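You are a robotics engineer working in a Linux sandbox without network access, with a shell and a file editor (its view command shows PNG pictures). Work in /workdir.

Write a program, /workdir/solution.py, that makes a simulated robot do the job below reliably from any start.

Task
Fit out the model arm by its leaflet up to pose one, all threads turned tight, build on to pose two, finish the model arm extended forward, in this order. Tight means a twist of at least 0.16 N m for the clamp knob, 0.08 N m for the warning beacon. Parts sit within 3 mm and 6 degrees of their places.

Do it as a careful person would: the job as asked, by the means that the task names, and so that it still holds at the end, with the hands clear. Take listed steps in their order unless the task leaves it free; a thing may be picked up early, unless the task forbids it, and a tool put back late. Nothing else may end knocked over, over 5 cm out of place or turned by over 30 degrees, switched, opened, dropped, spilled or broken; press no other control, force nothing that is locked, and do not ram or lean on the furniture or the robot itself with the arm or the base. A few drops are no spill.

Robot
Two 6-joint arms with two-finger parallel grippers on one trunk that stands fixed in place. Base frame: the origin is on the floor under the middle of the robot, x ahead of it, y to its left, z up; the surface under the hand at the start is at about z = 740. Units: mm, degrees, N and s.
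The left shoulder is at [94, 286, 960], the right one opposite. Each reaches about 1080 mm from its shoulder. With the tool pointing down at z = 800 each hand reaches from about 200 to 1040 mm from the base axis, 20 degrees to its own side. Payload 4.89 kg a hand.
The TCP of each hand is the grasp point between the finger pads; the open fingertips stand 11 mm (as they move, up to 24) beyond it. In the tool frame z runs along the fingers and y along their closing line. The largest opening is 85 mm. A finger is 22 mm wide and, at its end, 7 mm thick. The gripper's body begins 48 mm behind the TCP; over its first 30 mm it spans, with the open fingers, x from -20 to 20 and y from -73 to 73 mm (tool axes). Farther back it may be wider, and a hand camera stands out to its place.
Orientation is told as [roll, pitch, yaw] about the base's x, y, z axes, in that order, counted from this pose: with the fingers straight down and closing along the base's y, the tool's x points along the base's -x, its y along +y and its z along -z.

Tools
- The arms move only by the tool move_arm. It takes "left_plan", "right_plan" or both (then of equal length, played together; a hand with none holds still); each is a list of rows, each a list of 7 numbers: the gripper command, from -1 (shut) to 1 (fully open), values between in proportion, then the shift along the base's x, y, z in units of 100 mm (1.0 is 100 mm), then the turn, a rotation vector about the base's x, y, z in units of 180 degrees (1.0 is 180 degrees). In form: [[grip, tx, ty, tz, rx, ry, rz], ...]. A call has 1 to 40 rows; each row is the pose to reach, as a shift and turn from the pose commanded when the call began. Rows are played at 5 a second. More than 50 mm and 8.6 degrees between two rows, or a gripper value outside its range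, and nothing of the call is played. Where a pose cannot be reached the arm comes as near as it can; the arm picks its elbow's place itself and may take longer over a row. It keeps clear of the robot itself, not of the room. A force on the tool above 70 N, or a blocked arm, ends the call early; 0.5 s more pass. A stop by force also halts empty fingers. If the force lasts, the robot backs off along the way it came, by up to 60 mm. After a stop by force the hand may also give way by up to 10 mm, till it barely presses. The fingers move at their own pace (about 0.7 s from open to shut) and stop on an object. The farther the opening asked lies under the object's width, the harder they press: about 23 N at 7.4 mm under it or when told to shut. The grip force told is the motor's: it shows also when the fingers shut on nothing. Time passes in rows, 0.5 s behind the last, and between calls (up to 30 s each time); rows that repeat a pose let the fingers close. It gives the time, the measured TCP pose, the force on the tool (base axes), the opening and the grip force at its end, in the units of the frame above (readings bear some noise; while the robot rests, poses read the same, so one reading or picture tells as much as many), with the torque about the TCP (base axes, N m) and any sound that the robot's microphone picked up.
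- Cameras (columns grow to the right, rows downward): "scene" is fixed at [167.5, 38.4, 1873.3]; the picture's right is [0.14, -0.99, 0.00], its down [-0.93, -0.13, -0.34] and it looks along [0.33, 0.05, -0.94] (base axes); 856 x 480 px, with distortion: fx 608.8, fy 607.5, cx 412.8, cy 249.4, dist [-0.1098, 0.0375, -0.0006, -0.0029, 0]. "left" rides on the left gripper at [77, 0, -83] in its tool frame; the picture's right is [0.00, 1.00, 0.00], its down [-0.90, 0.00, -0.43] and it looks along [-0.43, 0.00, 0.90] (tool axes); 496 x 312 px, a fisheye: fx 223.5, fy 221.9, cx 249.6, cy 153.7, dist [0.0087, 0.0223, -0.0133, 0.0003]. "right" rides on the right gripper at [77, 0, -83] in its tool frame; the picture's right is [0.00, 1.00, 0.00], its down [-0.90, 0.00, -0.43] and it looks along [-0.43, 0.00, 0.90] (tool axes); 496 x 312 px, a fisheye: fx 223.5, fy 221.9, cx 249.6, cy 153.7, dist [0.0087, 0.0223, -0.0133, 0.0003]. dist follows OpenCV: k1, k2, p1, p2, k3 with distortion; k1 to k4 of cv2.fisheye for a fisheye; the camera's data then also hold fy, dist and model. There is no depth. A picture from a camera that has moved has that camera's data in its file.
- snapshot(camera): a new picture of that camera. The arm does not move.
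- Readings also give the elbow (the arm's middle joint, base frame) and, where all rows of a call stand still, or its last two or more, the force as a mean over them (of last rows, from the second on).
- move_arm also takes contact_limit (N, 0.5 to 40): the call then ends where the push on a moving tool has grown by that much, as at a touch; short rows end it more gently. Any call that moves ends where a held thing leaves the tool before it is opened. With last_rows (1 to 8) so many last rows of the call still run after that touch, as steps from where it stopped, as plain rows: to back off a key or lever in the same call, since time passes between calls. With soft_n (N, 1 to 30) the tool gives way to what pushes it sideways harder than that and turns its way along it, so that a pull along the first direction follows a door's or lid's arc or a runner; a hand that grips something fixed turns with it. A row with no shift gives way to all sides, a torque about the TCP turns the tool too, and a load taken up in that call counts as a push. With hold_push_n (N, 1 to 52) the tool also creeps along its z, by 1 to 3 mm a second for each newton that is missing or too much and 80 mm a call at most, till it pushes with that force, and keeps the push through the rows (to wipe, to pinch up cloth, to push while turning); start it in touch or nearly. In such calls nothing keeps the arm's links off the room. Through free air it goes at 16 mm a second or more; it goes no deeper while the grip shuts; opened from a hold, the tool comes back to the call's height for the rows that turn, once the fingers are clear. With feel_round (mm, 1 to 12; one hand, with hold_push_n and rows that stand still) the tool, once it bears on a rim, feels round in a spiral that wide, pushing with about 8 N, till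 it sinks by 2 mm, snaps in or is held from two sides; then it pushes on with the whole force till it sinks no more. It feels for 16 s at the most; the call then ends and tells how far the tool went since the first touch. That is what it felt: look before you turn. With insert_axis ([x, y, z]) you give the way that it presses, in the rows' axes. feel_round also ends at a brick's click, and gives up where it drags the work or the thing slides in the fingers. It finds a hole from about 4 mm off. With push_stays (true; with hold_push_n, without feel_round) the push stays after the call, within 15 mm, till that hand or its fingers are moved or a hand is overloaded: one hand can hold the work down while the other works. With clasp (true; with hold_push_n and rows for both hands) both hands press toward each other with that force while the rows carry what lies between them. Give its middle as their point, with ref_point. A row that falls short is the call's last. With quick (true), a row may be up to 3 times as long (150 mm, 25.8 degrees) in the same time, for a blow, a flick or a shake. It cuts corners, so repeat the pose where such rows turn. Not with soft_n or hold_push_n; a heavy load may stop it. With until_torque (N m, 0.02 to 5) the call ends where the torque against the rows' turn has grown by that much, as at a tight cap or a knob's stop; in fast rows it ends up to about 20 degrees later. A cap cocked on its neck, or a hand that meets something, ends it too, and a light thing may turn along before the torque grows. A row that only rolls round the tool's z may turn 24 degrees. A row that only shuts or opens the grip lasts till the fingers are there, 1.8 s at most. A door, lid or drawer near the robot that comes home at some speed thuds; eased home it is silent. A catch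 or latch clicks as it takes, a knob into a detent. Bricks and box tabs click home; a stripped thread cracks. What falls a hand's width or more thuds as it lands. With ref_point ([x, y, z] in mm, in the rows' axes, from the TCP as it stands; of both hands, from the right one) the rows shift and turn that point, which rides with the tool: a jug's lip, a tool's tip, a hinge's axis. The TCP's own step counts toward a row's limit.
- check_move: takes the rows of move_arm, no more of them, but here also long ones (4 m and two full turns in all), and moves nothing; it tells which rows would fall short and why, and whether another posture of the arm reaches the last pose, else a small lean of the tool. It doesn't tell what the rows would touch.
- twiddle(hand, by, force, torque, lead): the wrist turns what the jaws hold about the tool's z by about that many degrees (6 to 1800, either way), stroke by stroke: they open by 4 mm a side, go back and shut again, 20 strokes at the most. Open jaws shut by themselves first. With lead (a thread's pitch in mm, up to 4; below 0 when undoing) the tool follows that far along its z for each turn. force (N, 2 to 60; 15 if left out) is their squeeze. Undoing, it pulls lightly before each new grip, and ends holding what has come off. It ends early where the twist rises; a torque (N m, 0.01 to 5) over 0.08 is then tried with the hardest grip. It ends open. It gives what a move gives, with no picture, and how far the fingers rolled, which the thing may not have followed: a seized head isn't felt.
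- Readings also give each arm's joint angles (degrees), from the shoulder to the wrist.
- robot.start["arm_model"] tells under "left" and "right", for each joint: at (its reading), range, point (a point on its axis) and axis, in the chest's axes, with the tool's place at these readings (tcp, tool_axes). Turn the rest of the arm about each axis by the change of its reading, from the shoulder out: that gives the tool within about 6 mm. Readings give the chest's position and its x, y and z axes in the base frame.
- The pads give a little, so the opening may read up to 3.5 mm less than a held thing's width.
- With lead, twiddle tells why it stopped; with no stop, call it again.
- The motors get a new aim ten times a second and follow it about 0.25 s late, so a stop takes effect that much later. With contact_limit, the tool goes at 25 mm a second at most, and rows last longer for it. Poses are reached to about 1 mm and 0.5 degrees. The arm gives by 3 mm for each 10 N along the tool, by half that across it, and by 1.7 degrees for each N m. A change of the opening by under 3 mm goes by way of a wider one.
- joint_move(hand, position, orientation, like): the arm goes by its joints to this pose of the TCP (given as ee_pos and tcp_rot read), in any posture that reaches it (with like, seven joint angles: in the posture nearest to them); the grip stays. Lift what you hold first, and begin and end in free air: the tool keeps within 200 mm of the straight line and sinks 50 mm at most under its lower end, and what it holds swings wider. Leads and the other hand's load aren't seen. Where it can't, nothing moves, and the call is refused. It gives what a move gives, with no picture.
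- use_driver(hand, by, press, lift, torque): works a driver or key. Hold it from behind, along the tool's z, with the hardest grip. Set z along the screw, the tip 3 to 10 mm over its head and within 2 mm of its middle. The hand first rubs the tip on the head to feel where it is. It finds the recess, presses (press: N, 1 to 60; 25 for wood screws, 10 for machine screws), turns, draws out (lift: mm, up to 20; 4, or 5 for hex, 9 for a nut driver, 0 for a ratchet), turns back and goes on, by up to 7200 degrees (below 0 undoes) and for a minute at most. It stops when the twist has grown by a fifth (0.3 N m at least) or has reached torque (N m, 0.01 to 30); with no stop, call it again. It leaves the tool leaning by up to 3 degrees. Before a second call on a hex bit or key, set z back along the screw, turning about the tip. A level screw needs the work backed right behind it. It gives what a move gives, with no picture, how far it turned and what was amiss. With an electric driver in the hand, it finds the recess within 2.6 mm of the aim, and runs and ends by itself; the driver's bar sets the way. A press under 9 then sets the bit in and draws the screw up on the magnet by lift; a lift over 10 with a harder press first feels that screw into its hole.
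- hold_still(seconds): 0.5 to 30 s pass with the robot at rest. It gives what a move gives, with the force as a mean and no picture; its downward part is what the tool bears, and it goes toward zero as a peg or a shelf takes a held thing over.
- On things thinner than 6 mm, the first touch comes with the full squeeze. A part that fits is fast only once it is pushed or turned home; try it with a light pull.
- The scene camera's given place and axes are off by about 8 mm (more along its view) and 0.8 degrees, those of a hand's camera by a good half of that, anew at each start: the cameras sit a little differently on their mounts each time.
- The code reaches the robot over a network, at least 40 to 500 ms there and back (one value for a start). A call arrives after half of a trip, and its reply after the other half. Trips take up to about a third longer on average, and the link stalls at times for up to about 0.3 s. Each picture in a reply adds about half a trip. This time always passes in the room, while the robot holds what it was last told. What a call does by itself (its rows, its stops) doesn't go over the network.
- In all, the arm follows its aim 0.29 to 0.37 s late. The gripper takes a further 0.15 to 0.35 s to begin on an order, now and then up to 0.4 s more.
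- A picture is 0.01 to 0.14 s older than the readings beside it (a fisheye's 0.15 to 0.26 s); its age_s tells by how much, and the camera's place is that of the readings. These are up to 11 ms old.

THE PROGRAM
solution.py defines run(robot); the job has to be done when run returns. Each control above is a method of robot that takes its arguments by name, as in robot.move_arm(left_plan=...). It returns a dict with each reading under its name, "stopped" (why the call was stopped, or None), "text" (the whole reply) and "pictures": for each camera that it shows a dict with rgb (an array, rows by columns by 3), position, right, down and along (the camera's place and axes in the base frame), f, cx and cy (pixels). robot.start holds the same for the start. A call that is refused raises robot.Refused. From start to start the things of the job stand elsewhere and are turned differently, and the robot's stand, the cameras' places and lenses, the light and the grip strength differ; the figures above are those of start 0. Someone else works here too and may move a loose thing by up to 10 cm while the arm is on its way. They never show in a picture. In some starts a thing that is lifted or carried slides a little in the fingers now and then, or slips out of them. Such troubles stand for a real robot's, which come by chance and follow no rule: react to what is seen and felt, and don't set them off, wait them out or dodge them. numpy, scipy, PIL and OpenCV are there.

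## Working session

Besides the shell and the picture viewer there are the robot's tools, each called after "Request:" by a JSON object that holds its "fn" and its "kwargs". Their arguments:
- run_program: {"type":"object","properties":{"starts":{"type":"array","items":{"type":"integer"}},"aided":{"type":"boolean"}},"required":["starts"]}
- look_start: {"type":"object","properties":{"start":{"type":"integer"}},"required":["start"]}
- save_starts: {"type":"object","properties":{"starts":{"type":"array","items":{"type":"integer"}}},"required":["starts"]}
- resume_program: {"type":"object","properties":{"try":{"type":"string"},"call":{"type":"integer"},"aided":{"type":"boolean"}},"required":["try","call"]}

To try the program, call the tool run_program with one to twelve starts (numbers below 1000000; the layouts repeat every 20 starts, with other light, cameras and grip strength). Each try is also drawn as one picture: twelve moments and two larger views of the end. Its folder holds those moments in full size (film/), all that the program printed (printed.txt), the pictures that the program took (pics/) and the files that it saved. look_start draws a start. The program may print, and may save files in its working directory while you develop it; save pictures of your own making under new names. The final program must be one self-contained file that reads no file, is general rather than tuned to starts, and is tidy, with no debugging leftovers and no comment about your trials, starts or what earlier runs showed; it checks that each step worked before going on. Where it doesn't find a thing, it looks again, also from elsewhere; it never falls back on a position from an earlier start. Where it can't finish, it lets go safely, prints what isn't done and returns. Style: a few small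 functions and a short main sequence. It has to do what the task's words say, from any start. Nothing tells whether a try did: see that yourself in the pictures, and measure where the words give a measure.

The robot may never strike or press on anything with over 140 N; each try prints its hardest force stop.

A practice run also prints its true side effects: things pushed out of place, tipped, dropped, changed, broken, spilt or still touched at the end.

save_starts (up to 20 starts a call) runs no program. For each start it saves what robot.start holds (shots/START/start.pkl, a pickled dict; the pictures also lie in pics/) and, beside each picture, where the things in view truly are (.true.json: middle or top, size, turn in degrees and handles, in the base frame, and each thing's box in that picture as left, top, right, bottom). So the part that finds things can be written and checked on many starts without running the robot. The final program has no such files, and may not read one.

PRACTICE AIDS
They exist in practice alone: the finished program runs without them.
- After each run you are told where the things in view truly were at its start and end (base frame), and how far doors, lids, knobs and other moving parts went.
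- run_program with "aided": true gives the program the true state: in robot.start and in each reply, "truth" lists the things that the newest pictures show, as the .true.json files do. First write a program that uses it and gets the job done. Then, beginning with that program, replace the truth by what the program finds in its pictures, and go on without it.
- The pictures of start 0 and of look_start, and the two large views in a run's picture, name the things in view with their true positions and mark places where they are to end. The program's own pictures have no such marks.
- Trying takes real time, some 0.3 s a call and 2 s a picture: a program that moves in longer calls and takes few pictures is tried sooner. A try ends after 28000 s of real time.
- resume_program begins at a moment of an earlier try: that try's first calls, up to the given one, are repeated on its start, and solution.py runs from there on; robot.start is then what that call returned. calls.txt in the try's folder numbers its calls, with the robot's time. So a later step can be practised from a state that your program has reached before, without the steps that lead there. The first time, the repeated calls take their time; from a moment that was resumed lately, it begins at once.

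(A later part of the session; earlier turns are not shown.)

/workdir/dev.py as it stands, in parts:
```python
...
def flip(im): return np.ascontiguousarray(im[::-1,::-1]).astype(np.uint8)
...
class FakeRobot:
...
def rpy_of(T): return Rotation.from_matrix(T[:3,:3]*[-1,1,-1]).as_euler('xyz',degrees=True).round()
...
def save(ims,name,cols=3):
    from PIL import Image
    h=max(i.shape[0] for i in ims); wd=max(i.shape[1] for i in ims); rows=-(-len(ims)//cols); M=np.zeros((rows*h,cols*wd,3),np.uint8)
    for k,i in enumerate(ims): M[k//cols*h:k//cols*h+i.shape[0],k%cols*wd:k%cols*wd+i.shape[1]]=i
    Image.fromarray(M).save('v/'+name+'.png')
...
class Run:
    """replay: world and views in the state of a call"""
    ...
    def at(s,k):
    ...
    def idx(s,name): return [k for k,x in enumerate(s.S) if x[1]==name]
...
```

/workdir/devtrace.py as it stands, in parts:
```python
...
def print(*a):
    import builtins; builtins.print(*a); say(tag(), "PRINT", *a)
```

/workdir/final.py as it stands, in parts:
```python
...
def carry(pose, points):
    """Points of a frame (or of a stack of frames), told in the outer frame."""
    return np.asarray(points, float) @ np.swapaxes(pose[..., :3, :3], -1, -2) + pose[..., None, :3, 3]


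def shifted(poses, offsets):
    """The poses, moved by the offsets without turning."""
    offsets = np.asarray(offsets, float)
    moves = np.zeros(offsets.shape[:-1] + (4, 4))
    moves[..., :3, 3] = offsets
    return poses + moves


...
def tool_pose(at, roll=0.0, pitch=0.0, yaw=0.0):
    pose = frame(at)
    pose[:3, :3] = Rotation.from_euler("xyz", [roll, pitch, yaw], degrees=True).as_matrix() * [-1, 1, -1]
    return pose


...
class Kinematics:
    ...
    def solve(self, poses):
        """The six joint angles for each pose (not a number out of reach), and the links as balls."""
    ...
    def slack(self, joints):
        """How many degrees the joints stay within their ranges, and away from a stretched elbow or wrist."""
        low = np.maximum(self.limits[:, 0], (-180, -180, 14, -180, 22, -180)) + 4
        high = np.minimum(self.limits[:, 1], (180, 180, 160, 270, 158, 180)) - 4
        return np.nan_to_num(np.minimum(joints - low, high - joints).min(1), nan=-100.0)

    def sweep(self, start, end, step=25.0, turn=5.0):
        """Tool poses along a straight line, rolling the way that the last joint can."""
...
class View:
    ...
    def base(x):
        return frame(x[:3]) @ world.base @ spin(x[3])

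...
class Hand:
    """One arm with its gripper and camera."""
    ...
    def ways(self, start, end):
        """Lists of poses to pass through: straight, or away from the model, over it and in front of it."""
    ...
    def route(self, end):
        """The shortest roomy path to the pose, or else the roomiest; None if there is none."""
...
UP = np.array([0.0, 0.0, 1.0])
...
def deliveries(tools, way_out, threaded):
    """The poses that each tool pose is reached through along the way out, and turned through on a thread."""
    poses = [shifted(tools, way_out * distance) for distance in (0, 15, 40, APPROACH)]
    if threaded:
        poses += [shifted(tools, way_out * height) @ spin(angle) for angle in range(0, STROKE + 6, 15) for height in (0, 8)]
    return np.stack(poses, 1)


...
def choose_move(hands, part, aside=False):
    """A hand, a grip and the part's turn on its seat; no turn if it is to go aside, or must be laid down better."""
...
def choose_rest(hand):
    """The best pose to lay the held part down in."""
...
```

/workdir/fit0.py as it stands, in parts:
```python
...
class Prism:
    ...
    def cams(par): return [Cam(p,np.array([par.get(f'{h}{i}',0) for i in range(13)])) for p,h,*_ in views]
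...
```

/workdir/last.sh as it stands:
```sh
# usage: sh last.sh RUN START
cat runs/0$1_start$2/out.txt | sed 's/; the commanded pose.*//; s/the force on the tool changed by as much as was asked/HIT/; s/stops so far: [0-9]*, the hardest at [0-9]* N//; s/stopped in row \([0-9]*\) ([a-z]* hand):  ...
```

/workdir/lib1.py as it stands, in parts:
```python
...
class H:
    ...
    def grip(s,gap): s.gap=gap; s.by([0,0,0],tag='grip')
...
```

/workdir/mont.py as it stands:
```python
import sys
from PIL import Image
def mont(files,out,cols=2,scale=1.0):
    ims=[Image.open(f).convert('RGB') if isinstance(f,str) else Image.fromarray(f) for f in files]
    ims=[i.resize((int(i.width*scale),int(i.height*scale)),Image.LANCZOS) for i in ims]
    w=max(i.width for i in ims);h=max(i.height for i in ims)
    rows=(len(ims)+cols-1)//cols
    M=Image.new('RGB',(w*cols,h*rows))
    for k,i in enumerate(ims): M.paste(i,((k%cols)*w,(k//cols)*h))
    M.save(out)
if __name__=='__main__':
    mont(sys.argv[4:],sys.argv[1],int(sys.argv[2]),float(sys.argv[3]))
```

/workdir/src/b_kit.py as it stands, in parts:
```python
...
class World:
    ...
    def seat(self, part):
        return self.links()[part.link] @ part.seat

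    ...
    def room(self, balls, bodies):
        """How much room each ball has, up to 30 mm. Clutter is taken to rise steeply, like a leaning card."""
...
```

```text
truly, at the end (base frame, mm): clamp knob middle [624.0, 218.0, 758.0], turned 75.0 degrees; clamp knob middle [624.0, -8.0, 758.0], turned -95.0 degrees; warning beacon middle [538.0, 221.0, 760.0], turned 69.0 degrees; stop button middle [435.0, -499.0, 1101.0], turned 85.0 degrees; red motor middle [670.0, 146.0, 786.0], turned 90.0 degrees; yellow motor middle [549.0, 144.0, 757.0], turned -78.0 degrees; white encoder middle [704.0, -115.0, 747.0], turned 88.0 degrees; green motor middle [520.0, 47.0, 754.0], turned -86.0 degrees; orange encoder middle [718.0, -174.0, 747.0], turned -78.0 degrees; blue motor middle [516.0, -61.0, 750.0], turned -58.0 degrees; force sensor middle [503.0, -155.0, 752.0], turned 33.0 degrees; model hand middle [610.0, -112.0, 763.0], turned 83.0 degrees; yellow circuit card middle [525.0, -566.0, 787.0], turned -90.0 degrees; blue circuit card middle [525.0, -602.0, 787.0], turned -90.0 degrees; white circuit card middle [525.0, -637.0, 787.0], turned -90.0 degrees; green circuit card middle [525.0, -674.0, 787.0], turned -90.0 degrees
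truly, parts that move: model arm wrist turns from -100 (shut) to 100 (open) degrees: -0 at the start, -0 to -0 on the way, -0 at the end; model arm elbow turns from -30 (shut) to 135 (open) degrees: 0 at the start, 0 to 0 on the way, 0 at the end; model arm shoulder turns from -30 (shut) to 90 (open) degrees: 0 at the start, 0 to 0 on the way, 0 at the end; model arm turret turns from -30 (shut) to 30 (open) degrees: -0 at the start, -0 to -0 on the way, -0 at the end
Trying again: the right hand has no clear way.
Trying again: the right hand has no clear way.
Trying again: the right hand has no clear way.
Trying again: the right hand has no clear way.
Trying again: the right hand has no clear way.
Trying again: the right hand has no clear way.
Trying again: the right hand has no clear way.
Trying again: the right hand has no clear way.
Trying again: the right hand has no clear way.
Trying again: the right hand has no clear way.
Trying again: the right hand has no clear way.
Trying again: the right hand has no clear way.
Giving up: one step does not work out. Not done: [('waist', 0), ('shoulder', 60), ('elbow', 60), ('wrist', -30), 'stop button', 'warning beacon', 'yellow motor', 'white encoder', 'green motor', 'orange encoder', 'blue motor', 'force sensor', 'model hand']
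While withdrawing: the right hand has no clear way.

start 7: the program ran to its end; ended at 2008 s after 1014 calls; force stops 0; side effects: none; picture: runs/018_start7/film.png
truly, at the start (base frame, mm): clamp knob middle [876.0, 120.0, 750.0], turned 67.0 degrees; clamp knob middle [782.0, 136.0, 750.0], turned 125.0 degrees; warning beacon middle [695.0, 155.0, 760.0], turned 115.0 degrees; stop button middle [676.0, -388.0, 752.0], turned -171.0 degrees; red motor middle [682.0, 84.0, 758.0], turned -144.0 degrees; yellow motor middle [671.0, -19.0, 757.0], turned -101.0 degrees; white encoder middle [724.0, -208.0, 747.0], turned 94.0 degrees; green motor middle [663.0, -110.0, 754.0], turned -112.0 degrees; orange encoder middle [796.0, -257.0, 747.0], turned -114.0 degrees; blue motor middle [648.0, -171.0, 750.0], turned -81.0 degrees; force sensor middle [551.0, -211.0, 752.0], turned 156.0 degrees; model hand middle [818.0, -370.0, 763.0], turned 62.0 degrees; model arm wrist middle [838.0, -81.0, 1022.0], turned to -0.0 degrees (shut -100.0, open 100.0); model arm elbow middle [833.0, -78.0, 957.0], turned to 0.0 degrees (shut -30.0, open 135.0); model arm shoulder middle [816.0, -68.0, 871.0], turned to 0.0 degrees (shut -30.0, open 90.0); pose card middle [994.0, -394.0, 873.0], turned -90.0 degrees
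truly, at the end (base frame, mm): clamp knob middle [774.0, -158.0, 758.0], turned 120.0 degrees; clamp knob middle [774.0, 68.0, 758.0], turned 128.0 degrees; warning beacon middle [845.0, 58.0, 781.0], turned 73.0 degrees; stop button middle [863.0, -142.0, 772.0], turned -112.0 degrees; red motor middle [820.0, -4.0, 786.0], turned 90.0 degrees; yellow motor middle [770.0, -70.0, 830.0], turned -90.0 degrees; white encoder middle [744.0, -70.0, 830.0], turned 90.0 degrees; green motor middle [789.0, -148.0, 875.0], turned -90.0 degrees; orange encoder middle [763.0, -148.0, 875.0], turned -90.0 degrees; blue motor middle [814.0, -222.0, 835.0], turned 90.0 degrees; force sensor middle [808.0, -340.0, 752.0], turned -35.0 degrees; model hand middle [821.0, -375.0, 763.0], turned 54.0 degrees
truly, parts that move: model arm wrist turns from -100 (shut) to 100 (open) degrees: -0 at the start, -33.3 to 0.3 on the way, -33.3 at the end; model arm elbow turns from -30 (shut) to 135 (open) degrees: 0 at the start, 0 to 59.1 on the way, 59 at the end; model arm shoulder turns from -30 (shut) to 90 (open) degrees: 0 at the start, 0 to 59.6 on the way, 59.6 at the end; model arm turret turns from -30 (shut) to 30 (open) degrees: -0 at the start, -0 to 30 on the way, 30 at the end
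Trying again: the right hand was held up: stopped in row 1 (right hand): the held thing left the tool; the commanded pose is now the measured one.
Trying again: the right hand was held up: stopped in row 1 (right hand): the held thing left the tool; the commanded pose is now the measured one.
Trying again: the force sensor was not between the fingers.
Trying again: the force sensor was not between the fingers.
Trying again: the force sensor was not between the fingers.
Trying again: the force sensor was not between the fingers.
Trying again: the force sensor was not between the fingers.
Trying again: the force sensor was not between the fingers.
Trying again: the force sensor was not between the fingers.
Trying again: the force sensor was not between the fingers.
Trying again: the force sensor was not between the fingers.
Trying again: the force sensor was not between the fingers.
Trying again: the force sensor was not between the fingers.
Giving up: one step does not work out. Not done: ['force sensor', 'model hand']

start 8: the program ran to its end; ended at 1228 s after 616 calls; force stops 0; side effects: none; picture: runs/018_start8/film.png
truly, at the start (base frame, mm): clamp knob middle [765.0, 216.0, 750.0], turned 174.0 degrees; clamp knob middle [527.0, 12.0, 750.0], turned 34.0 degrees; warning beacon middle [527.0, 215.0, 760.0], turned 106.0 degrees; stop button middle [424.0, -86.0, 752.0], turned 149.0 degrees; red motor middle [669.0, 436.0, 758.0], turned 18.0 degrees; yellow motor middle [647.0, 144.0, 757.0], turned -61.0 degrees; white encoder middle [649.0, -409.0, 747.0], turned -18.0 degrees; green motor middle [603.0, 3.0, 754.0], turned -119.0 degrees; orange encoder middle [821.0, -268.0, 747.0], turned -22.0 degrees; blue motor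 middle [625.0, -61.0, 750.0], turned -91.0 degrees; force sensor middle [694.0, -194.0, 752.0], turned -9.0 degrees; model hand middle [745.0, -308.0, 763.0], turned 148.0 degrees; model arm wrist middle [788.0, -30.0, 1022.0], turned to -0.0 degrees (shut -100.0, open 100.0); model arm elbow middle [783.0, -27.0, 957.0], turned to 0.0 degrees (shut -30.0, open 135.0); model arm shoulder middle [766.0, -17.0, 871.0], turned to 0.0 degrees (shut -30.0, open 90.0); pose card middle [967.0, -309.0, 873.0], turned -89.0 degrees
truly, at the end (base frame, mm): clamp knob middle [724.0, 118.0, 758.0], turned 178.0 degrees; clamp knob middle [724.0, -108.0, 758.0], turned 164.0 degrees; warning beacon middle [795.0, 108.0, 781.0], turned 65.0 degrees; stop button middle [813.0, -92.0, 772.0], turned -107.0 degrees; red motor middle [770.0, 46.0, 786.0], turned -90.0 degrees; yellow motor middle [720.0, -20.0, 830.0], turned -90.0 degrees; white encoder middle [694.0, -20.0, 830.0], turned -90.0 degrees; green motor middle [739.0, -97.0, 875.0], turned -90.0 degrees; orange encoder middle [713.0, -97.0, 875.0], turned -90.0 degrees; blue motor middle [764.0, -172.0, 835.0], turned -90.0 degrees; force sensor middle [785.0, -214.0, 837.0], turned 89.0 degrees; model hand middle [785.0, -241.0, 839.0], turned -180.0 degrees; yellow circuit card middle [625.0, -666.0, 787.0], turned -90.0 degrees; blue circuit card middle [625.0, -702.0, 787.0], turned -90.0 degrees; white circuit card middle [625.0, -737.0, 787.0], turned -90.0 degrees
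truly, parts that move: model arm wrist turns from -100 (shut) to 100 (open) degrees: -0 at the start, -32.3 to 0.3 on the way, -31.9 at the end; model arm elbow turns from -30 (shut) to 135 (open) degrees: 0 at the start, 0 to 58.9 on the way, 58.7 at the end; model arm shoulder turns from -30 (shut) to 90 (open) degrees: 0 at the start, 0 to 59.7 on the way, 59.7 at the end; model arm turret turns from -30 (shut) to 30 (open) degrees: -0 at the start, -0 to 30 on the way, 30 at the end

start 9: the program ran to its end; ended at 526 s after 215 calls; force stops 0; side effects: model stop is still touched; picture: runs/018_start9/film.png
truly, at the start (base frame, mm): clamp knob middle [444.0, 148.0, 750.0], turned -76.0 degrees; clamp knob middle [420.0, 317.0, 750.0], turned -47.0 degrees; warning beacon middle [397.0, 240.0, 760.0], turned 163.0 degrees; stop button middle [479.0, -91.0, 752.0], turned 58.0 degrees; red motor middle [441.0, 35.0, 758.0], turned -26.0 degrees; yellow motor middle [514.0, 135.0, 757.0], turned -87.0 degrees; white encoder middle [654.0, -57.0, 747.0], turned -91.0 degrees; green motor middle [541.0, 73.0, 754.0], turned -117.0 degrees; orange encoder middle [583.0, -175.0, 747.0], turned 76.0 degrees; blue motor middle [446.0, 100.0, 750.0], turned -107.0 degrees; force sensor middle [528.0, -252.0, 752.0], turned 21.0 degrees; model hand middle [428.0, -250.0, 763.0], turned 39.0 degrees; model arm wrist middle [688.0, 69.0, 1022.0], turned to -0.0 degrees (shut -100.0, open 100.0); model arm elbow middle [683.0, 72.0, 957.0], turned to 0.0 degrees (shut -30.0, open 135.0); model arm shoulder middle [666.0, 82.0, 871.0], turned to 0.0 degrees (shut -30.0, open 90.0); model arm turret middle [659.0, 86.0, 808.0], turned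 to -0.0 degrees (shut -30.0, open 30.0)
truly, at the end (base frame, mm): clamp knob middle [624.0, -8.0, 758.0], turned 8.0 degrees; clamp knob middle [624.0, 218.0, 758.0], turned -38.0 degrees; warning beacon middle [397.0, 240.0, 760.0], turned 163.0 degrees; stop button middle [430.0, -498.0, 1098.0], turned 60.0 degrees; red motor middle [670.0, 146.0, 786.0], turned -90.0 degrees; yellow motor middle [514.0, 135.0, 757.0], turned -87.0 degrees; white encoder middle [654.0, -57.0, 747.0], turned -91.0 degrees; green motor middle [541.0, 73.0, 754.0], turned -117.0 degrees; orange encoder middle [583.0, -175.0, 747.0], turned 76.0 degrees; blue motor middle [446.0, 100.0, 750.0], turned -107.0 degrees; force sensor middle [528.0, -252.0, 752.0], turned 21.0 degrees; model hand middle [428.0, -250.0, 763.0], turned 39.0 degrees; yellow circuit card middle [525.0, -567.0, 787.0], turned -90.0 degrees; blue circuit card middle [525.0, -603.0, 787.0], turned -90.0 degrees; white circuit card middle [525.0, -637.0, 787.0], turned -90.0 degrees; green circuit card middle [525.0, -675.0, 787.0], turned -90.0 degrees
truly, parts that move: model arm wrist turns from -100 (shut) to 100 (open) degrees: -0 at the start, -0 to -0 on the way, -0 at the end; model arm elbow turns from -30 (shut) to 135 (open) degrees: 0 at the start, 0 to 0 on the way, 0 at the end; model arm shoulder turns from -30 (shut) to 90 (open) degrees: 0 at the start, 0 to 0 on the way, 0 at the end; model arm turret turns from -30 (shut) to 30 (open) degrees: -0 at the start, -0 to -0 on the way, -0 at the end
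Trying again: the right hand has no clear way.
Trying again: the right hand has no clear way.
Trying again: the right hand has no clear way.
Trying again: the right hand has no clear way.
Trying again: the right hand has no clear way.
Trying again: the right hand has no clear way.
Trying again: the right hand has no clear way.
Trying again: the right hand has no clear way.
Trying again: the right hand has no clear way.
Trying again: the right hand has no clear way.
Trying again: the right hand has no clear way.
Trying again: the right hand has no clear way.
Giving up: one step does not work out. Not done: [('waist', 0), ('shoulder', 60), ('elbow', 60), ('wrist', -30), 'stop button', 'warning beacon', 'yellow motor', 'white encoder', 'green motor', 'orange encoder', 'blue motor', 'force sensor', 'model hand']
While withdrawing: the right hand has no clear way.

start 10: the program ran to its end; ended at 440 s after 213 calls; force stops 0; side effects: model stop is still touched; picture: runs/018_start10/film.png
truly, at the start (base frame, mm): clamp knob middle [442.0, 221.0, 750.0], turned 126.0 degrees; clamp knob middle [543.0, 411.0, 750.0], turned 67.0 degrees; warning beacon middle [673.0, 413.0, 760.0], turned -140.0 degrees; stop button middle [614.0, -232.0, 752.0], turned -7.0 degrees; red motor middle [468.0, 372.0, 758.0], turned 19.0 degrees; yellow motor middle [524.0, 208.0, 757.0], turned -107.0 degrees; white encoder middle [530.0, -207.0, 747.0], turned -128.0 degrees; green motor middle [532.0, 64.0, 754.0], turned -77.0 degrees; orange encoder middle [678.0, -277.0, 747.0], turned 174.0 degrees; blue motor middle [441.0, 60.0, 750.0], turned -114.0 degrees; force sensor middle [380.0, -86.0, 752.0], turned -11.0 degrees; model hand middle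 [577.0, -116.0, 763.0], turned 106.0 degrees; model arm wrist middle [688.0, 69.0, 1022.0], turned to -0.0 degrees (shut -100.0, open 100.0); model arm elbow middle [683.0, 72.0, 957.0], turned to 0.0 degrees (shut -30.0, open 135.0); model arm shoulder middle [666.0, 82.0, 871.0], turned to 0.0 degrees (shut -30.0, open 90.0); model arm turret middle [659.0, 86.0, 808.0], turned to -0.0 degrees (shut -30.0, open 30.0)
truly, at the end (base frame, mm): clamp knob middle [624.0, 218.0, 758.0], turned 135.0 degrees; clamp knob middle [624.0, -8.0, 758.0], turned -165.0 degrees; warning beacon middle [673.0, 413.0, 760.0], turned -140.0 degrees; stop button middle [433.0, -501.0, 1099.0], turned -7.0 degrees; red motor middle [670.0, 146.0, 786.0], turned 180.0 degrees; yellow motor middle [524.0, 208.0, 757.0], turned -107.0 degrees; white encoder middle [530.0, -207.0, 747.0], turned -128.0 degrees; green motor middle [532.0, 64.0, 754.0], turned -77.0 degrees; orange encoder middle [678.0, -277.0, 747.0], turned 174.0 degrees; blue motor middle [441.0, 60.0, 750.0], turned -114.0 degrees; force sensor middle [380.0, -86.0, 752.0], turned -11.0 degrees; model hand middle [577.0, -116.0, 763.0], turned 106.0 degrees; yellow circuit card middle [525.0, -567.0, 787.0], turned -90.0 degrees; blue circuit card middle [525.0, -603.0, 787.0], turned -90.0 degrees; white circuit card middle [525.0, -637.0, 787.0], turned -90.0 degrees; green circuit card middle [525.0, -675.0, 787.0], turned -90.0 degrees
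truly, parts that move: model arm wrist turns from -100 (shut) to 100 (open) degrees: -0 at the start, -0 to -0 on the way, -0 at the end; model arm elbow turns from -30 (shut) to 135 (open) degrees: 0 at the start, 0 to 0 on the way, 0 at the end; model arm shoulder turns from -30 (shut) to 90 (open) degrees: 0 at the start, 0 to 0 on the way, 0 at the end; model arm turret turns from -30 (shut) to 30 (open) degrees: -0 at the start, -0 to -0 on the way, -0 at the end
Trying again: the right hand has no clear way.
Trying again: the right hand has no clear way.
Trying again: the right hand has no clear way.
Trying again: the right hand has no clear way.
Trying again: the right hand has no clear way.
Trying again: the right hand has no clear way.
Trying again: the right hand has no clear way.
Trying again: the right hand has no clear way.
Trying again: the right hand has no clear way.
Trying again: the right hand has no clear way.
Trying again: the right hand has no clear way.
Trying again: the right hand has no clear way.
Giving up: one step does not work out. Not done: [('waist', 0), ('shoulder', 60), ('elbow', 60), ('wrist', -30), 'stop button', 'warning beacon', 'yellow motor', 'white encoder', 'green motor', 'orange encoder', 'blue motor', 'force sensor', 'model hand']
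While withdrawing: the right hand has no clear way.

start 11: the program ran to its end; ended at 1184 s after 609 calls; force stops 0; side effects: none; picture: runs/018_start11/film.png
truly, at the start (base frame, mm): clamp knob middle [801.0, 350.0, 750.0], turned 60.0 degrees; clamp knob middle [601.0, 354.0, 750.0], turned 89.0 degrees; warning beacon middle [698.0, 458.0, 760.0], turned 62.0 degrees; stop button middle [787.0, -215.0, 752.0], turned -76.0 degrees; red motor middle [772.0, 431.0, 758.0], turned 118.0 degrees; yellow motor middle [649.0, 265.0, 757.0], turned -69.0 degrees; white encoder middle [486.0, -254.0, 747.0], turned 8.0 degrees; green motor middle [595.0, 119.0, 754.0], turned -113.0 degrees; orange encoder middle [753.0, -142.0, 747.0], turned -72.0 degrees; blue motor middle [614.0, -3.0, 750.0], turned -114.0 degrees; force sensor middle [732.0, -46.0, 752.0], turned -39.0 degrees; model hand middle [684.0, -322.0, 763.0], turned 17.0 degrees; model arm wrist middle [788.0, 119.0, 1022.0], turned to -0.0 degrees (shut -100.0, open 100.0); model arm elbow middle [783.0, 122.0, 957.0], turned to 0.0 degrees (shut -30.0, open 135.0); model arm shoulder middle [766.0, 132.0, 871.0], turned to 0.0 degrees (shut -30.0, open 90.0); model arm turret middle [759.0, 136.0, 808.0], turned to -0.0 degrees (shut -30.0, open 30.0)
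truly, at the end (base frame, mm): clamp knob middle [724.0, 42.0, 758.0], turned 180.0 degrees; clamp knob middle [724.0, 268.0, 758.0], turned 94.0 degrees; warning beacon middle [795.0, 258.0, 781.0], turned 34.0 degrees; stop button middle [813.0, 58.0, 772.0], turned -16.0 degrees; red motor middle [770.0, 196.0, 786.0], turned 0.0 degrees; yellow motor middle [720.0, 130.0, 830.0], turned -90.0 degrees; white encoder middle [694.0, 130.0, 830.0], turned 90.0 degrees; green motor middle [738.0, 52.0, 875.0], turned -90.0 degrees; orange encoder middle [713.0, 52.0, 875.0], turned -90.0 degrees; blue motor middle [763.0, -23.0, 836.0], turned -90.0 degrees; force sensor middle [784.0, -65.0, 840.0], turned 93.0 degrees; model hand middle [784.0, -92.0, 842.0], turned 180.0 degrees; yellow circuit card middle [625.0, -517.0, 787.0], turned -90.0 degrees; blue circuit card middle [625.0, -553.0, 787.0], turned -90.0 degrees; white circuit card middle [625.0, -587.0, 787.0], turned -90.0 degrees; green circuit card middle [625.0, -625.0, 787.0], turned -90.0 degrees
truly, parts that move: model arm wrist turns from -100 (shut) to 100 (open) degrees: -0 at the start, -32.2 to 0.3 on the way, -32.2 at the end; model arm elbow turns from -30 (shut) to 135 (open) degrees: 0 at the start, 0 to 57.8 on the way, 57.7 at the end; model arm shoulder turns from -30 (shut) to 90 (open) degrees: 0 at the start, -0.1 to 59.7 on the way, 59.7 at the end; model arm turret turns from -30 (shut) to 30 (open) degrees: -0 at the start, -0 to 30 on the way, 29.8 at the end

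start 12: the program ran to its end; ended at 1371 s after 571 calls; force stops 0; side effects: none; picture: runs/018_start12/film.png
truly, at the start (base frame, mm): clamp knob middle [570.0, 240.0, 750.0], turned -148.0 degrees; clamp knob middle [528.0, 141.0, 750.0], turned -147.0 degrees; warning beacon middle [662.0, 295.0, 760.0], turned 144.0 degrees; stop button middle [690.0, -209.0, 752.0], turned -90.0 degrees; red motor middle [658.0, 198.0, 758.0], turned 12.0 degrees; yellow motor middle [527.0, 59.0, 757.0], turned -77.0 degrees; white encoder middle [416.0, 5.0, 747.0], turned -150.0 degrees; green motor middle [515.0, -14.0, 754.0], turned -61.0 degrees; orange encoder middle [581.0, -252.0, 747.0], turned 64.0 degrees; blue motor middle [540.0, -119.0, 750.0], turned -110.0 degrees; force sensor middle [431.0, -183.0, 752.0], turned 162.0 degrees; model hand middle [402.0, -96.0, 763.0], turned 50.0 degrees; model arm wrist middle [688.0, -31.0, 1022.0], turned to -0.0 degrees (shut -100.0, open 100.0); model arm elbow middle [683.0, -28.0, 957.0], turned to 0.0 degrees (shut -30.0, open 135.0); model arm shoulder middle [666.0, -18.0, 871.0], turned to 0.0 degrees (shut -30.0, open 90.0); arm leaflet middle [864.0, 198.0, 873.0], turned -89.0 degrees
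truly, at the end (base frame, mm): clamp knob middle [624.0, -108.0, 758.0], turned -21.0 degrees; clamp knob middle [624.0, 118.0, 758.0], turned -143.0 degrees; warning beacon middle [695.0, 108.0, 781.0], turned 103.0 degrees; stop button middle [713.0, -92.0, 772.0], turned -30.0 degrees; red motor middle [670.0, 46.0, 786.0], turned -90.0 degrees; yellow motor middle [620.0, -20.0, 830.0], turned -90.0 degrees; white encoder middle [594.0, -20.0, 830.0], turned -90.0 degrees; green motor middle [638.0, -98.0, 874.0], turned -90.0 degrees; orange encoder middle [613.0, -98.0, 874.0], turned 90.0 degrees; blue motor middle [663.0, -173.0, 834.0], turned -90.0 degrees; force sensor middle [685.0, -215.0, 837.0], turned -104.0 degrees; model hand middle [685.0, -243.0, 839.0], turned 180.0 degrees; yellow circuit card middle [525.0, -667.0, 787.0], turned -90.0 degrees; blue circuit card middle [525.0, -703.0, 787.0], turned -90.0 degrees; white circuit card middle [525.0, -737.0, 787.0], turned -90.0 degrees; red tape gun middle [544.0, 689.0, 769.0], turned 10.0 degrees
truly, parts that move: model arm wrist turns from -100 (shut) to 100 (open) degrees: -0 at the start, -32.3 to 0.3 on the way, -32.2 at the end; model arm elbow turns from -30 (shut) to 135 (open) degrees: 0 at the start, 0 to 57.7 on the way, 57.5 at the end; model arm shoulder turns from -30 (shut) to 90 (open) degrees: 0 at the start, 0 to 60.6 on the way, 60.6 at the end; model arm turret turns from -30 (shut) to 30 (open) degrees: -0 at the start, -0 to 30 on the way, 29.9 at the end

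start 13: the program ran to its end; ended at 1210 s after 584 calls; force stops 0; side effects: none; picture: runs/018_start13/film.png
truly, at the start (base frame, mm): clamp knob middle [662.0, 284.0, 750.0], turned -161.0 degrees; clamp knob middle [648.0, 381.0, 750.0], turned -18.0 degrees; warning beacon middle [526.0, 156.0, 760.0], turned -41.0 degrees; stop button middle [679.0, -245.0, 752.0], turned 144.0 degrees; red motor middle [445.0, 90.0, 758.0], turned 179.0 degrees; yellow motor middle [603.0, 146.0, 757.0], turned -122.0 degrees; white encoder middle [493.0, -55.0, 747.0], turned -70.0 degrees; green motor middle [561.0, 66.0, 754.0], turned -116.0 degrees; orange encoder middle [713.0, -77.0, 747.0], turned -40.0 degrees; blue motor middle [627.0, -107.0, 750.0], turned -85.0 degrees; force sensor middle [551.0, -313.0, 752.0], turned 20.0 degrees; model hand middle [629.0, -370.0, 763.0], turned -132.0 degrees; arm leaflet middle [920.0, 381.0, 873.0], turned -86.0 degrees; model arm elbow middle [733.0, 72.0, 957.0], turned to 0.0 degrees (shut -30.0, open 135.0); model arm wrist middle [738.0, 69.0, 1022.0], turned to -0.0 degrees (shut -100.0, open 100.0); model arm shoulder middle [716.0, 82.0, 871.0], turned to 0.0 degrees (shut -30.0, open 90.0)
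truly, at the end (base frame, mm): clamp knob middle [674.0, -8.0, 758.0], turned -34.0 degrees; clamp knob middle [674.0, 218.0, 758.0], turned -11.0 degrees; warning beacon middle [745.0, 208.0, 781.0], turned -69.0 degrees; stop button middle [763.0, 8.0, 772.0], turned -156.0 degrees; red motor middle [720.0, 146.0, 786.0], turned 90.0 degrees; yellow motor middle [670.0, 81.0, 830.0], turned -91.0 degrees; white encoder middle [644.0, 81.0, 830.0], turned -91.0 degrees; green motor middle [688.0, 2.0, 873.0], turned -91.0 degrees; orange encoder middle [662.0, 2.0, 873.0], turned -91.0 degrees; blue motor middle [712.0, -72.0, 830.0], turned -91.0 degrees; force sensor middle [733.0, -115.0, 833.0], turned 95.0 degrees; model hand middle [732.0, -142.0, 834.0], turned -1.0 degrees; yellow circuit card middle [575.0, -567.0, 787.0], turned -90.0 degrees; blue circuit card middle [575.0, -603.0, 787.0], turned -90.0 degrees; white circuit card middle [575.0, -637.0, 787.0], turned -90.0 degrees; green circuit card middle [575.0, -675.0, 787.0], turned -90.0 degrees
truly, parts that move: model arm elbow turns from -30 (shut) to 135 (open) degrees: 0 at the start, -0.1 to 59.2 on the way, 59 at the end; model arm wrist turns from -100 (shut) to 100 (open) degrees: -0 at the start, -34 to 0.3 on the way, -33.5 at the end; model arm shoulder turns from -30 (shut) to 90 (open) degrees: 0 at the start, -0.1 to 61.2 on the way, 61.2 at the end; model arm turret turns from -30 (shut) to 30 (open) degrees: -0 at the start, -0 to 30 on the way, 29.3 at the end

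start 14: the program ran to its end; ended at 611 s after 325 calls; force stops 0; side effects: none; picture: runs/018_start14/film.png
truly, at the start (base frame, mm): clamp knob middle [640.0, 114.0, 750.0], turned -85.0 degrees; clamp knob middle [654.0, 259.0, 750.0], turned 55.0 degrees; warning beacon middle [798.0, 305.0, 760.0], turned -7.0 degrees; stop button middle [796.0, -157.0, 752.0], turned 156.0 degrees; red motor middle [663.0, -124.0, 758.0], turned 110.0 degrees; yellow motor middle [582.0, 58.0, 757.0], turned -92.0 degrees; white encoder middle [651.0, 200.0, 747.0], turned -174.0 degrees; green motor middle [658.0, 32.0, 754.0], turned -81.0 degrees; orange encoder middle [461.0, -247.0, 747.0], turned -2.0 degrees; blue motor middle [585.0, -23.0, 750.0], turned -71.0 degrees; force sensor middle [638.0, -270.0, 752.0], turned -147.0 degrees; model hand middle [732.0, -104.0, 763.0], turned -139.0 degrees; model arm wrist middle [788.0, 19.0, 1022.0], turned to -0.0 degrees (shut -100.0, open 100.0); model arm elbow middle [783.0, 22.0, 957.0], turned to 0.0 degrees (shut -30.0, open 135.0); model arm shoulder middle [766.0, 32.0, 871.0], turned to 0.0 degrees (shut -30.0, open 90.0); model arm turret middle [759.0, 36.0, 808.0], turned to -0.0 degrees (shut -30.0, open 30.0)
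truly, at the end (base frame, mm): clamp knob middle [724.0, 168.0, 758.0], turned -83.0 degrees; clamp knob middle [489.0, 130.0, 750.0], turned 51.0 degrees; warning beacon middle [798.0, 305.0, 760.0], turned -7.0 degrees; stop button middle [796.0, -157.0, 752.0], turned 156.0 degrees; red motor middle [663.0, -124.0, 758.0], turned 110.0 degrees; yellow motor middle [582.0, 58.0, 757.0], turned -92.0 degrees; white encoder middle [651.0, 200.0, 747.0], turned -174.0 degrees; green motor middle [658.0, 32.0, 754.0], turned -81.0 degrees; orange encoder middle [461.0, -247.0, 747.0], turned -2.0 degrees; blue motor middle [585.0, -23.0, 750.0], turned -71.0 degrees; force sensor middle [638.0, -270.0, 752.0], turned -147.0 degrees; model hand middle [732.0, -104.0, 763.0], turned -139.0 degrees; yellow circuit card middle [625.0, -617.0, 787.0], turned -90.0 degrees; blue circuit card middle [625.0, -653.0, 787.0], turned -90.0 degrees; white circuit card middle [625.0, -687.0, 787.0], turned -90.0 degrees; green circuit card middle [625.0, -725.0, 787.0], turned -90.0 degrees
truly, parts that move: model arm wrist turns from -100 (shut) to 100 (open) degrees: -0 at the start, -0 to -0 on the way, -0 at the end; model arm elbow turns from -30 (shut) to 135 (open) degrees: 0 at the start, 0 to 0 on the way, 0 at the end; model arm shoulder turns from -30 (shut) to 90 (open) degrees: 0 at the start, 0 to 0 on the way, 0 at the end; model arm turret turns from -30 (shut) to 30 (open) degrees: -0 at the start, -0 to -0 on the way, -0 at the end
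Giving up: one step does not work out. Not done: [('waist', 0), ('shoulder', 60), ('elbow', 60), ('wrist', -30), 'front clamp knob', 'red motor', 'stop button', 'warning beacon', 'yellow motor', 'white encoder', 'green motor', 'orange encoder', 'blue motor', 'force sensor', 'model hand']
```

```bash
cd /workdir; sh last.sh 18 3 | cut -c1-130 | grep -B4 -A3 -m1 "no clear"; sh last.sh 18 14 | cut -c1-130 | sed -n '14,36p'; grep -h SLID runs/018_*/out.txt | cut -c1-150; cat >> dev.py <<'E'
def hands_at(R,k,call=None):
    w,s=R.at(k); n=call or R.S[k][0]; H=[]
    last=[o for _,_,o in R.L[:n+1] if 'left_ee_pos' in o][-1]
    for side in('left','right'):
        h=Hand(FakeRobot(R.L[0][2]),side,w); d=s['hands'][side]; h.camera=R.cams[side]; h.reading=last
        for a in d:
            if a not in('cam','held'): setattr(h,a,d[a])
        h.held=w.parts[d['held']] if d['held'] else None; H.append(h)
    return w,H,H[s['cur']=='right']
E
cat > t12.py <<'E'
from dev import *
R=Run(18,3); k=R.idx('sight_seat')[-1]; w,H,h=hands_at(R,k); p=h.held
print(p.name,h.side,rpy_of(h.pose),h.pose[:3,3],h.grip[:3,3],h.grip[:3,2])
pose=choose_rest(h); t=shifted(pose@np.linalg.inv(h.grip),UP*70); print(pose[:3,3],pose[:3,2],rpy_of(t),h.arm.solve(t[None])[0])
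k=R.idx('free_hand')[-1]; w,H,h=hands_at(R,k-1); print(h.pose[:3,3],rpy_of(h.pose))
bodies=w.bodies(but=h.held)
for way in h.ways(h.pose,t)[:6]:
    path=np.concatenate([h.arm.sweep(*q) for q in itertools.pairwise(way)]); room,slack=h.room(path,h.gap,bodies); print(room.min().round(1),slack.min().round(1),np.unravel_index(room.argmin(),room.shape),room.shape,slack.argmin())
E
python3 t12.py
```

```text
 203 446 loose True yaw 90 err [-1.3 -0.5 1.2] y85 t0
 208 454 loose True yaw 90 err [-1.3 -0.4 1.6] y85 t0
 210 457 take == stop button right [-0 20 0] gap 33.6
 217 465 seat 2 d [0.4 -0.1 -0.1] 0.0
 217 465 PRINT Trying again: the right hand has no clear way.
 217 465 PRINT Trying again: the right hand has no clear way.
 217 465 PRINT Trying again: the right hand has no clear way.
 217 465 PRINT Trying again: the right hand has no clear way.
 116 245 loose True yaw 90 err [0.7 0.4 -0.2] y55 t0
 118 248 take == front clamp knob left [-0 20 0] gap 28.2
 122 253 held [0 20 0] d [-0.5 -0.2 0.1] -0.1 err [1.1 0.5 -0.8] y55 t0 
 129 267 loose True yaw 90 err [0.6 0.3 -0] y55 t0
 134 277 loose True yaw 90 err [0.7 0.4 0.2] y55 t0
 136 280 take == front clamp knob left [0 -20 -0] gap 28.0
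 140 284 held [0 -20 0] d [-0.2 -0.1 0.2] 0.1 err [1 1 0] y55 t0 
 142 291 l 3 rel [-233.7 -37.1 -8.9] F [-0.1 -0.3 -0.7] gap 28.0 r9 HIT
 147 298 loose True yaw 90 err [0.6 0.3 -0] y55 t0
 152 308 loose True yaw 90 err [0.7 0.3 0.2] y55 t0
 154 312 take == front clamp knob left [-0 -20 0] gap 27.6
 158 315 held [-0 -20 0] d [-0.4 -0.1 0.1] 0.2 err [0.9 1 0.3] y55 t0 
 160 322 l 3 rel [-234.8 -36.8 -8.9] F [0.3 0.3 0.8] gap 27.6 r8 HIT
 165 330 loose True yaw 90 err [0.8 0.5 -0] y54 t0
 170 340 loose True yaw 90 err [0.9 0.7 0.2] y54 t0
 172 343 take == front clamp knob left [0 -20 -0] gap 27.6
 176 347 held [-0 -20 0] d [-0.2 -0.1 0.2] 0.1 err [1.2 0.8 -0] y54 t0 
 178 354 l 3 rel [-233.5 -37.9 -9] F [0.7 0.4 0.4] gap 27.6 r9 HIT
 183 361 loose True yaw 90 err [1.1 0.7 -0] y54 t0
 188 372 loose True yaw 90 err [1.2 0.6 0] y54 t0
 190 375 take == front clamp knob left [0 -20 0] gap 27.6
 194 379 held [-0 -20 0] d [-0.5 -0.1 0] 0.1 err [0.7 0.1 -0] y54 t0 
 201 393 loose True yaw 90 err [0.3 0.1 -0] y54 t0
 730 1645 measure_held [  0. -40.  -0.] d [ 0.3  0.4 -0. ] -14.3 err [ 0.2  0.6 -0.4] y178 t17 SLID [ 0.2 -0.2 -0.5] 17
stop button right [-0. 20.  0.] [ 660.18 -350.29  839.58] [-8.19  0.   31.04] [ 0.34  0.   -0.94]
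[408.57  79.6  740.86] [0. 0. 1.] [ 0. 20. -0.] [[ 37.32  32.46  91.77 108.1   78.03  35.62]]
[762.67   8.23 835.23] [-0. 20. -0.]
-44.9 15.2 (np.int64(6), np.int64(69)) (15, 80) 0
-17.9 16.8 (np.int64(4), np.int64(2)) (17, 80) 0
-18.4 16.6 (np.int64(4), np.int64(2)) (17, 80) 0
-39.3 2.6 (np.int64(7), np.int64(69)) (17, 80) 0
-17.8 2.6 (np.int64(6), np.int64(2)) (21, 80) 1
-18.2 16.4 (np.int64(5), np.int64(69)) (19, 80) 0
```

```bash
cd /workdir; cat > t12.py <<'E'
from dev import *
ims=[]
for st in (3,14,5,9,10,0):
    R=Run(18,st); w,s=R.at(0)
    im=np.clip(128+w.apart*2,0,255).astype(np.uint8); im[w.apart<0]//=2; im=cv2.cvtColor(im,cv2.COLOR_GRAY2RGB)
    for pose,so in w.bodies()[:-1]:
        for x in so:
            c=carry(pose,x.corners); cv2.polylines(im,[cv2.convexHull(np.rint((c[:,1::-1]+(900,0))/4).astype(int))],True,(255,0,0),1)
    ims.append(flip(im[40:300,50:400]))
save([cv2.resize(i,None,fx=1.5,fy=1.5) for i in ims],'cl',3)
R=Run(18,14); k=R.idx('take')[-1]; w,H,h=hands_at(R,k); p=w.parts['front clamp knob']; seat=w.seat(p); print(w.base[:3,3],w.angles)
b=w.bodies(but=p)
for h in H:
  for yaw in range(-180,180,30):
    t=tool_pose(seat[:3,3]+(0,0,28),0,0,yaw); r,sl=h.room(deliveries(t[None],UP,True)[0],42,b); print(h.side,yaw,r.min().round(1),np.unravel_index(r.argmin(),r.shape)[1],sl.min().round(),end=' | ')
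  print()
E
python3 t12.py
```

```text
[770.2   30.55 740.11] {'waist': np.float64(-29.60313460401629), 'shoulder': np.float64(-0.5916244322370738), 'elbow': np.float64(-0.17884739043340708), 'wrist': np.float64(0.2821119911124482)}
left -180 -3.6 61 -5.0 | left -150 -9.6 4 -5.0 | left -120 -31.9 4 -5.0 | left -90 -31.9 4 -5.0 | left -60 -31.9 4 17.0 | left -30 -31.9 4 39.0 | left 0 -31.9 4 39.0 | left 30 -9.0 4 39.0 | left 60 -5.3 25 39.0 | left 90 -5.3 25 39.0 | left 120 -5.3 25 25.0 | left 150 -5.1 30 -5.0 | 
right -180 -3.6 61 9.0 | right -150 -9.6 4 -6.0 | right -120 -31.9 4 -6.0 | right -90 -31.9 4 -6.0 | right -60 -31.9 4 -6.0 | right -30 -31.9 4 3.0 | right 0 -31.9 4 33.0 | right 30 -9.0 4 55.0 | right 60 -5.3 25 55.0 | right 90 -5.3 25 55.0 | right 120 -5.3 25 55.0 | right 150 -5.1 30 39.0 | 
```

View /workdir/v/cl.png

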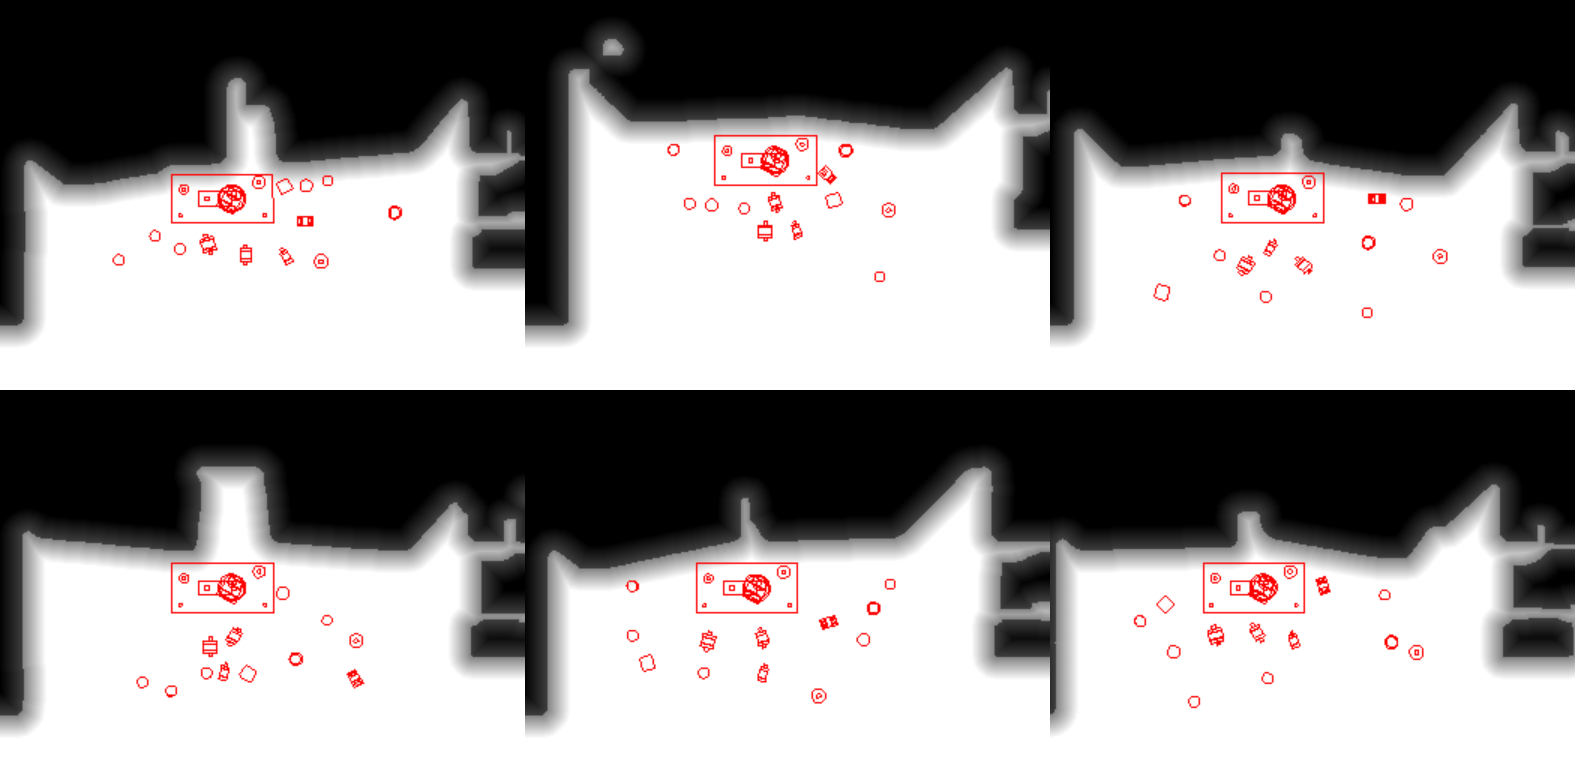

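```bash
cd /workdir; cat > t12.py <<'E'
from dev import *
R=Run(18,3); k=R.idx('take')[-1]; w,H,h=hands_at(R,k); p=w.parts['stop button']
hand,grip,turn=choose_move(H,p); t=w.seat(p)@turn@np.linalg.inv(grip); print(hand.side,rpy_of(t),t[:3,3])
b=w.bodies(but=p)
r,sl=hand.room(deliveries(t[None],UP,False)[0],41.6,b); print(r.min(1),r.argmin(1),sl)
k=R.idx('free_hand')[-1]; w,H,h=hands_at(R,k-1); print(h.pose[:3,3],rpy_of(h.pose))
t=shifted(t,UP*70); bodies=w.bodies(but=h.held)
print(h.room(np.array([h.pose,t]),h.gap,bodies)[0].min(1))
for way in h.ways(h.pose,t)[:4]:
    path=np.concatenate([h.arm.sweep(*q) for q in itertools.pairwise(way)]); room,slack=h.room(path,h.gap,bodies); print(room.min(1).round(1),slack.min().round(1),np.unravel_index(room.argmin(),room.shape),room.shape,slack.argmin())
print(h.route(t))
for n in range(210,218): 
    o=R.L[n][2]
    if 'right_ee_pos' in o: print(n,o['right_ee_pos'],o['right_tcp_rot'])
E
python3 t12.py
```

```text
right [ 0. 20.  0.] [715.     8.03 792.68]
[ 6.93  8.67 10.97 12.14] [6 4 4 4] [27.56 26.83 25.35 23.09]
[762.67   8.23 835.23] [-0. 20. -0.]
[23.75 12.14]
[10.1  3.8 12.1] 12.2 (np.int64(1), np.int64(4)) (3, 80) 0
[23.8  3.3 12.1 12.1] 2.6 (np.int64(1), np.int64(4)) (4, 80) 0
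[  30.  -100.  -100.    20.7   30.    30.    23.6   12.1] -100.0 (np.int64(1), np.int64(76)) (8, 80) 1
[  23.3 -100.    16.3   30.    30.    23.6   12.1] -100.0 (np.int64(1), np.int64(76)) (7, 80) 1
None
210 [636.4, -350.4, 773.0] [-0.1, 20.0, 0.3]
211 [661.0, -349.9, 839.0] [-0.1, 19.9, 0.3]
212 [739.7, -22.5, 842.5] [0.0, 20.1, 0.4]
213 [739.8, -22.6, 842.6] [0.0, 20.0, 0.4]
215 [763.4, 8.7, 834.5] [0.0, 20.0, 0.0]
216 [763.5, 8.8, 834.6] [-0.1, 19.9, -0.1]
```

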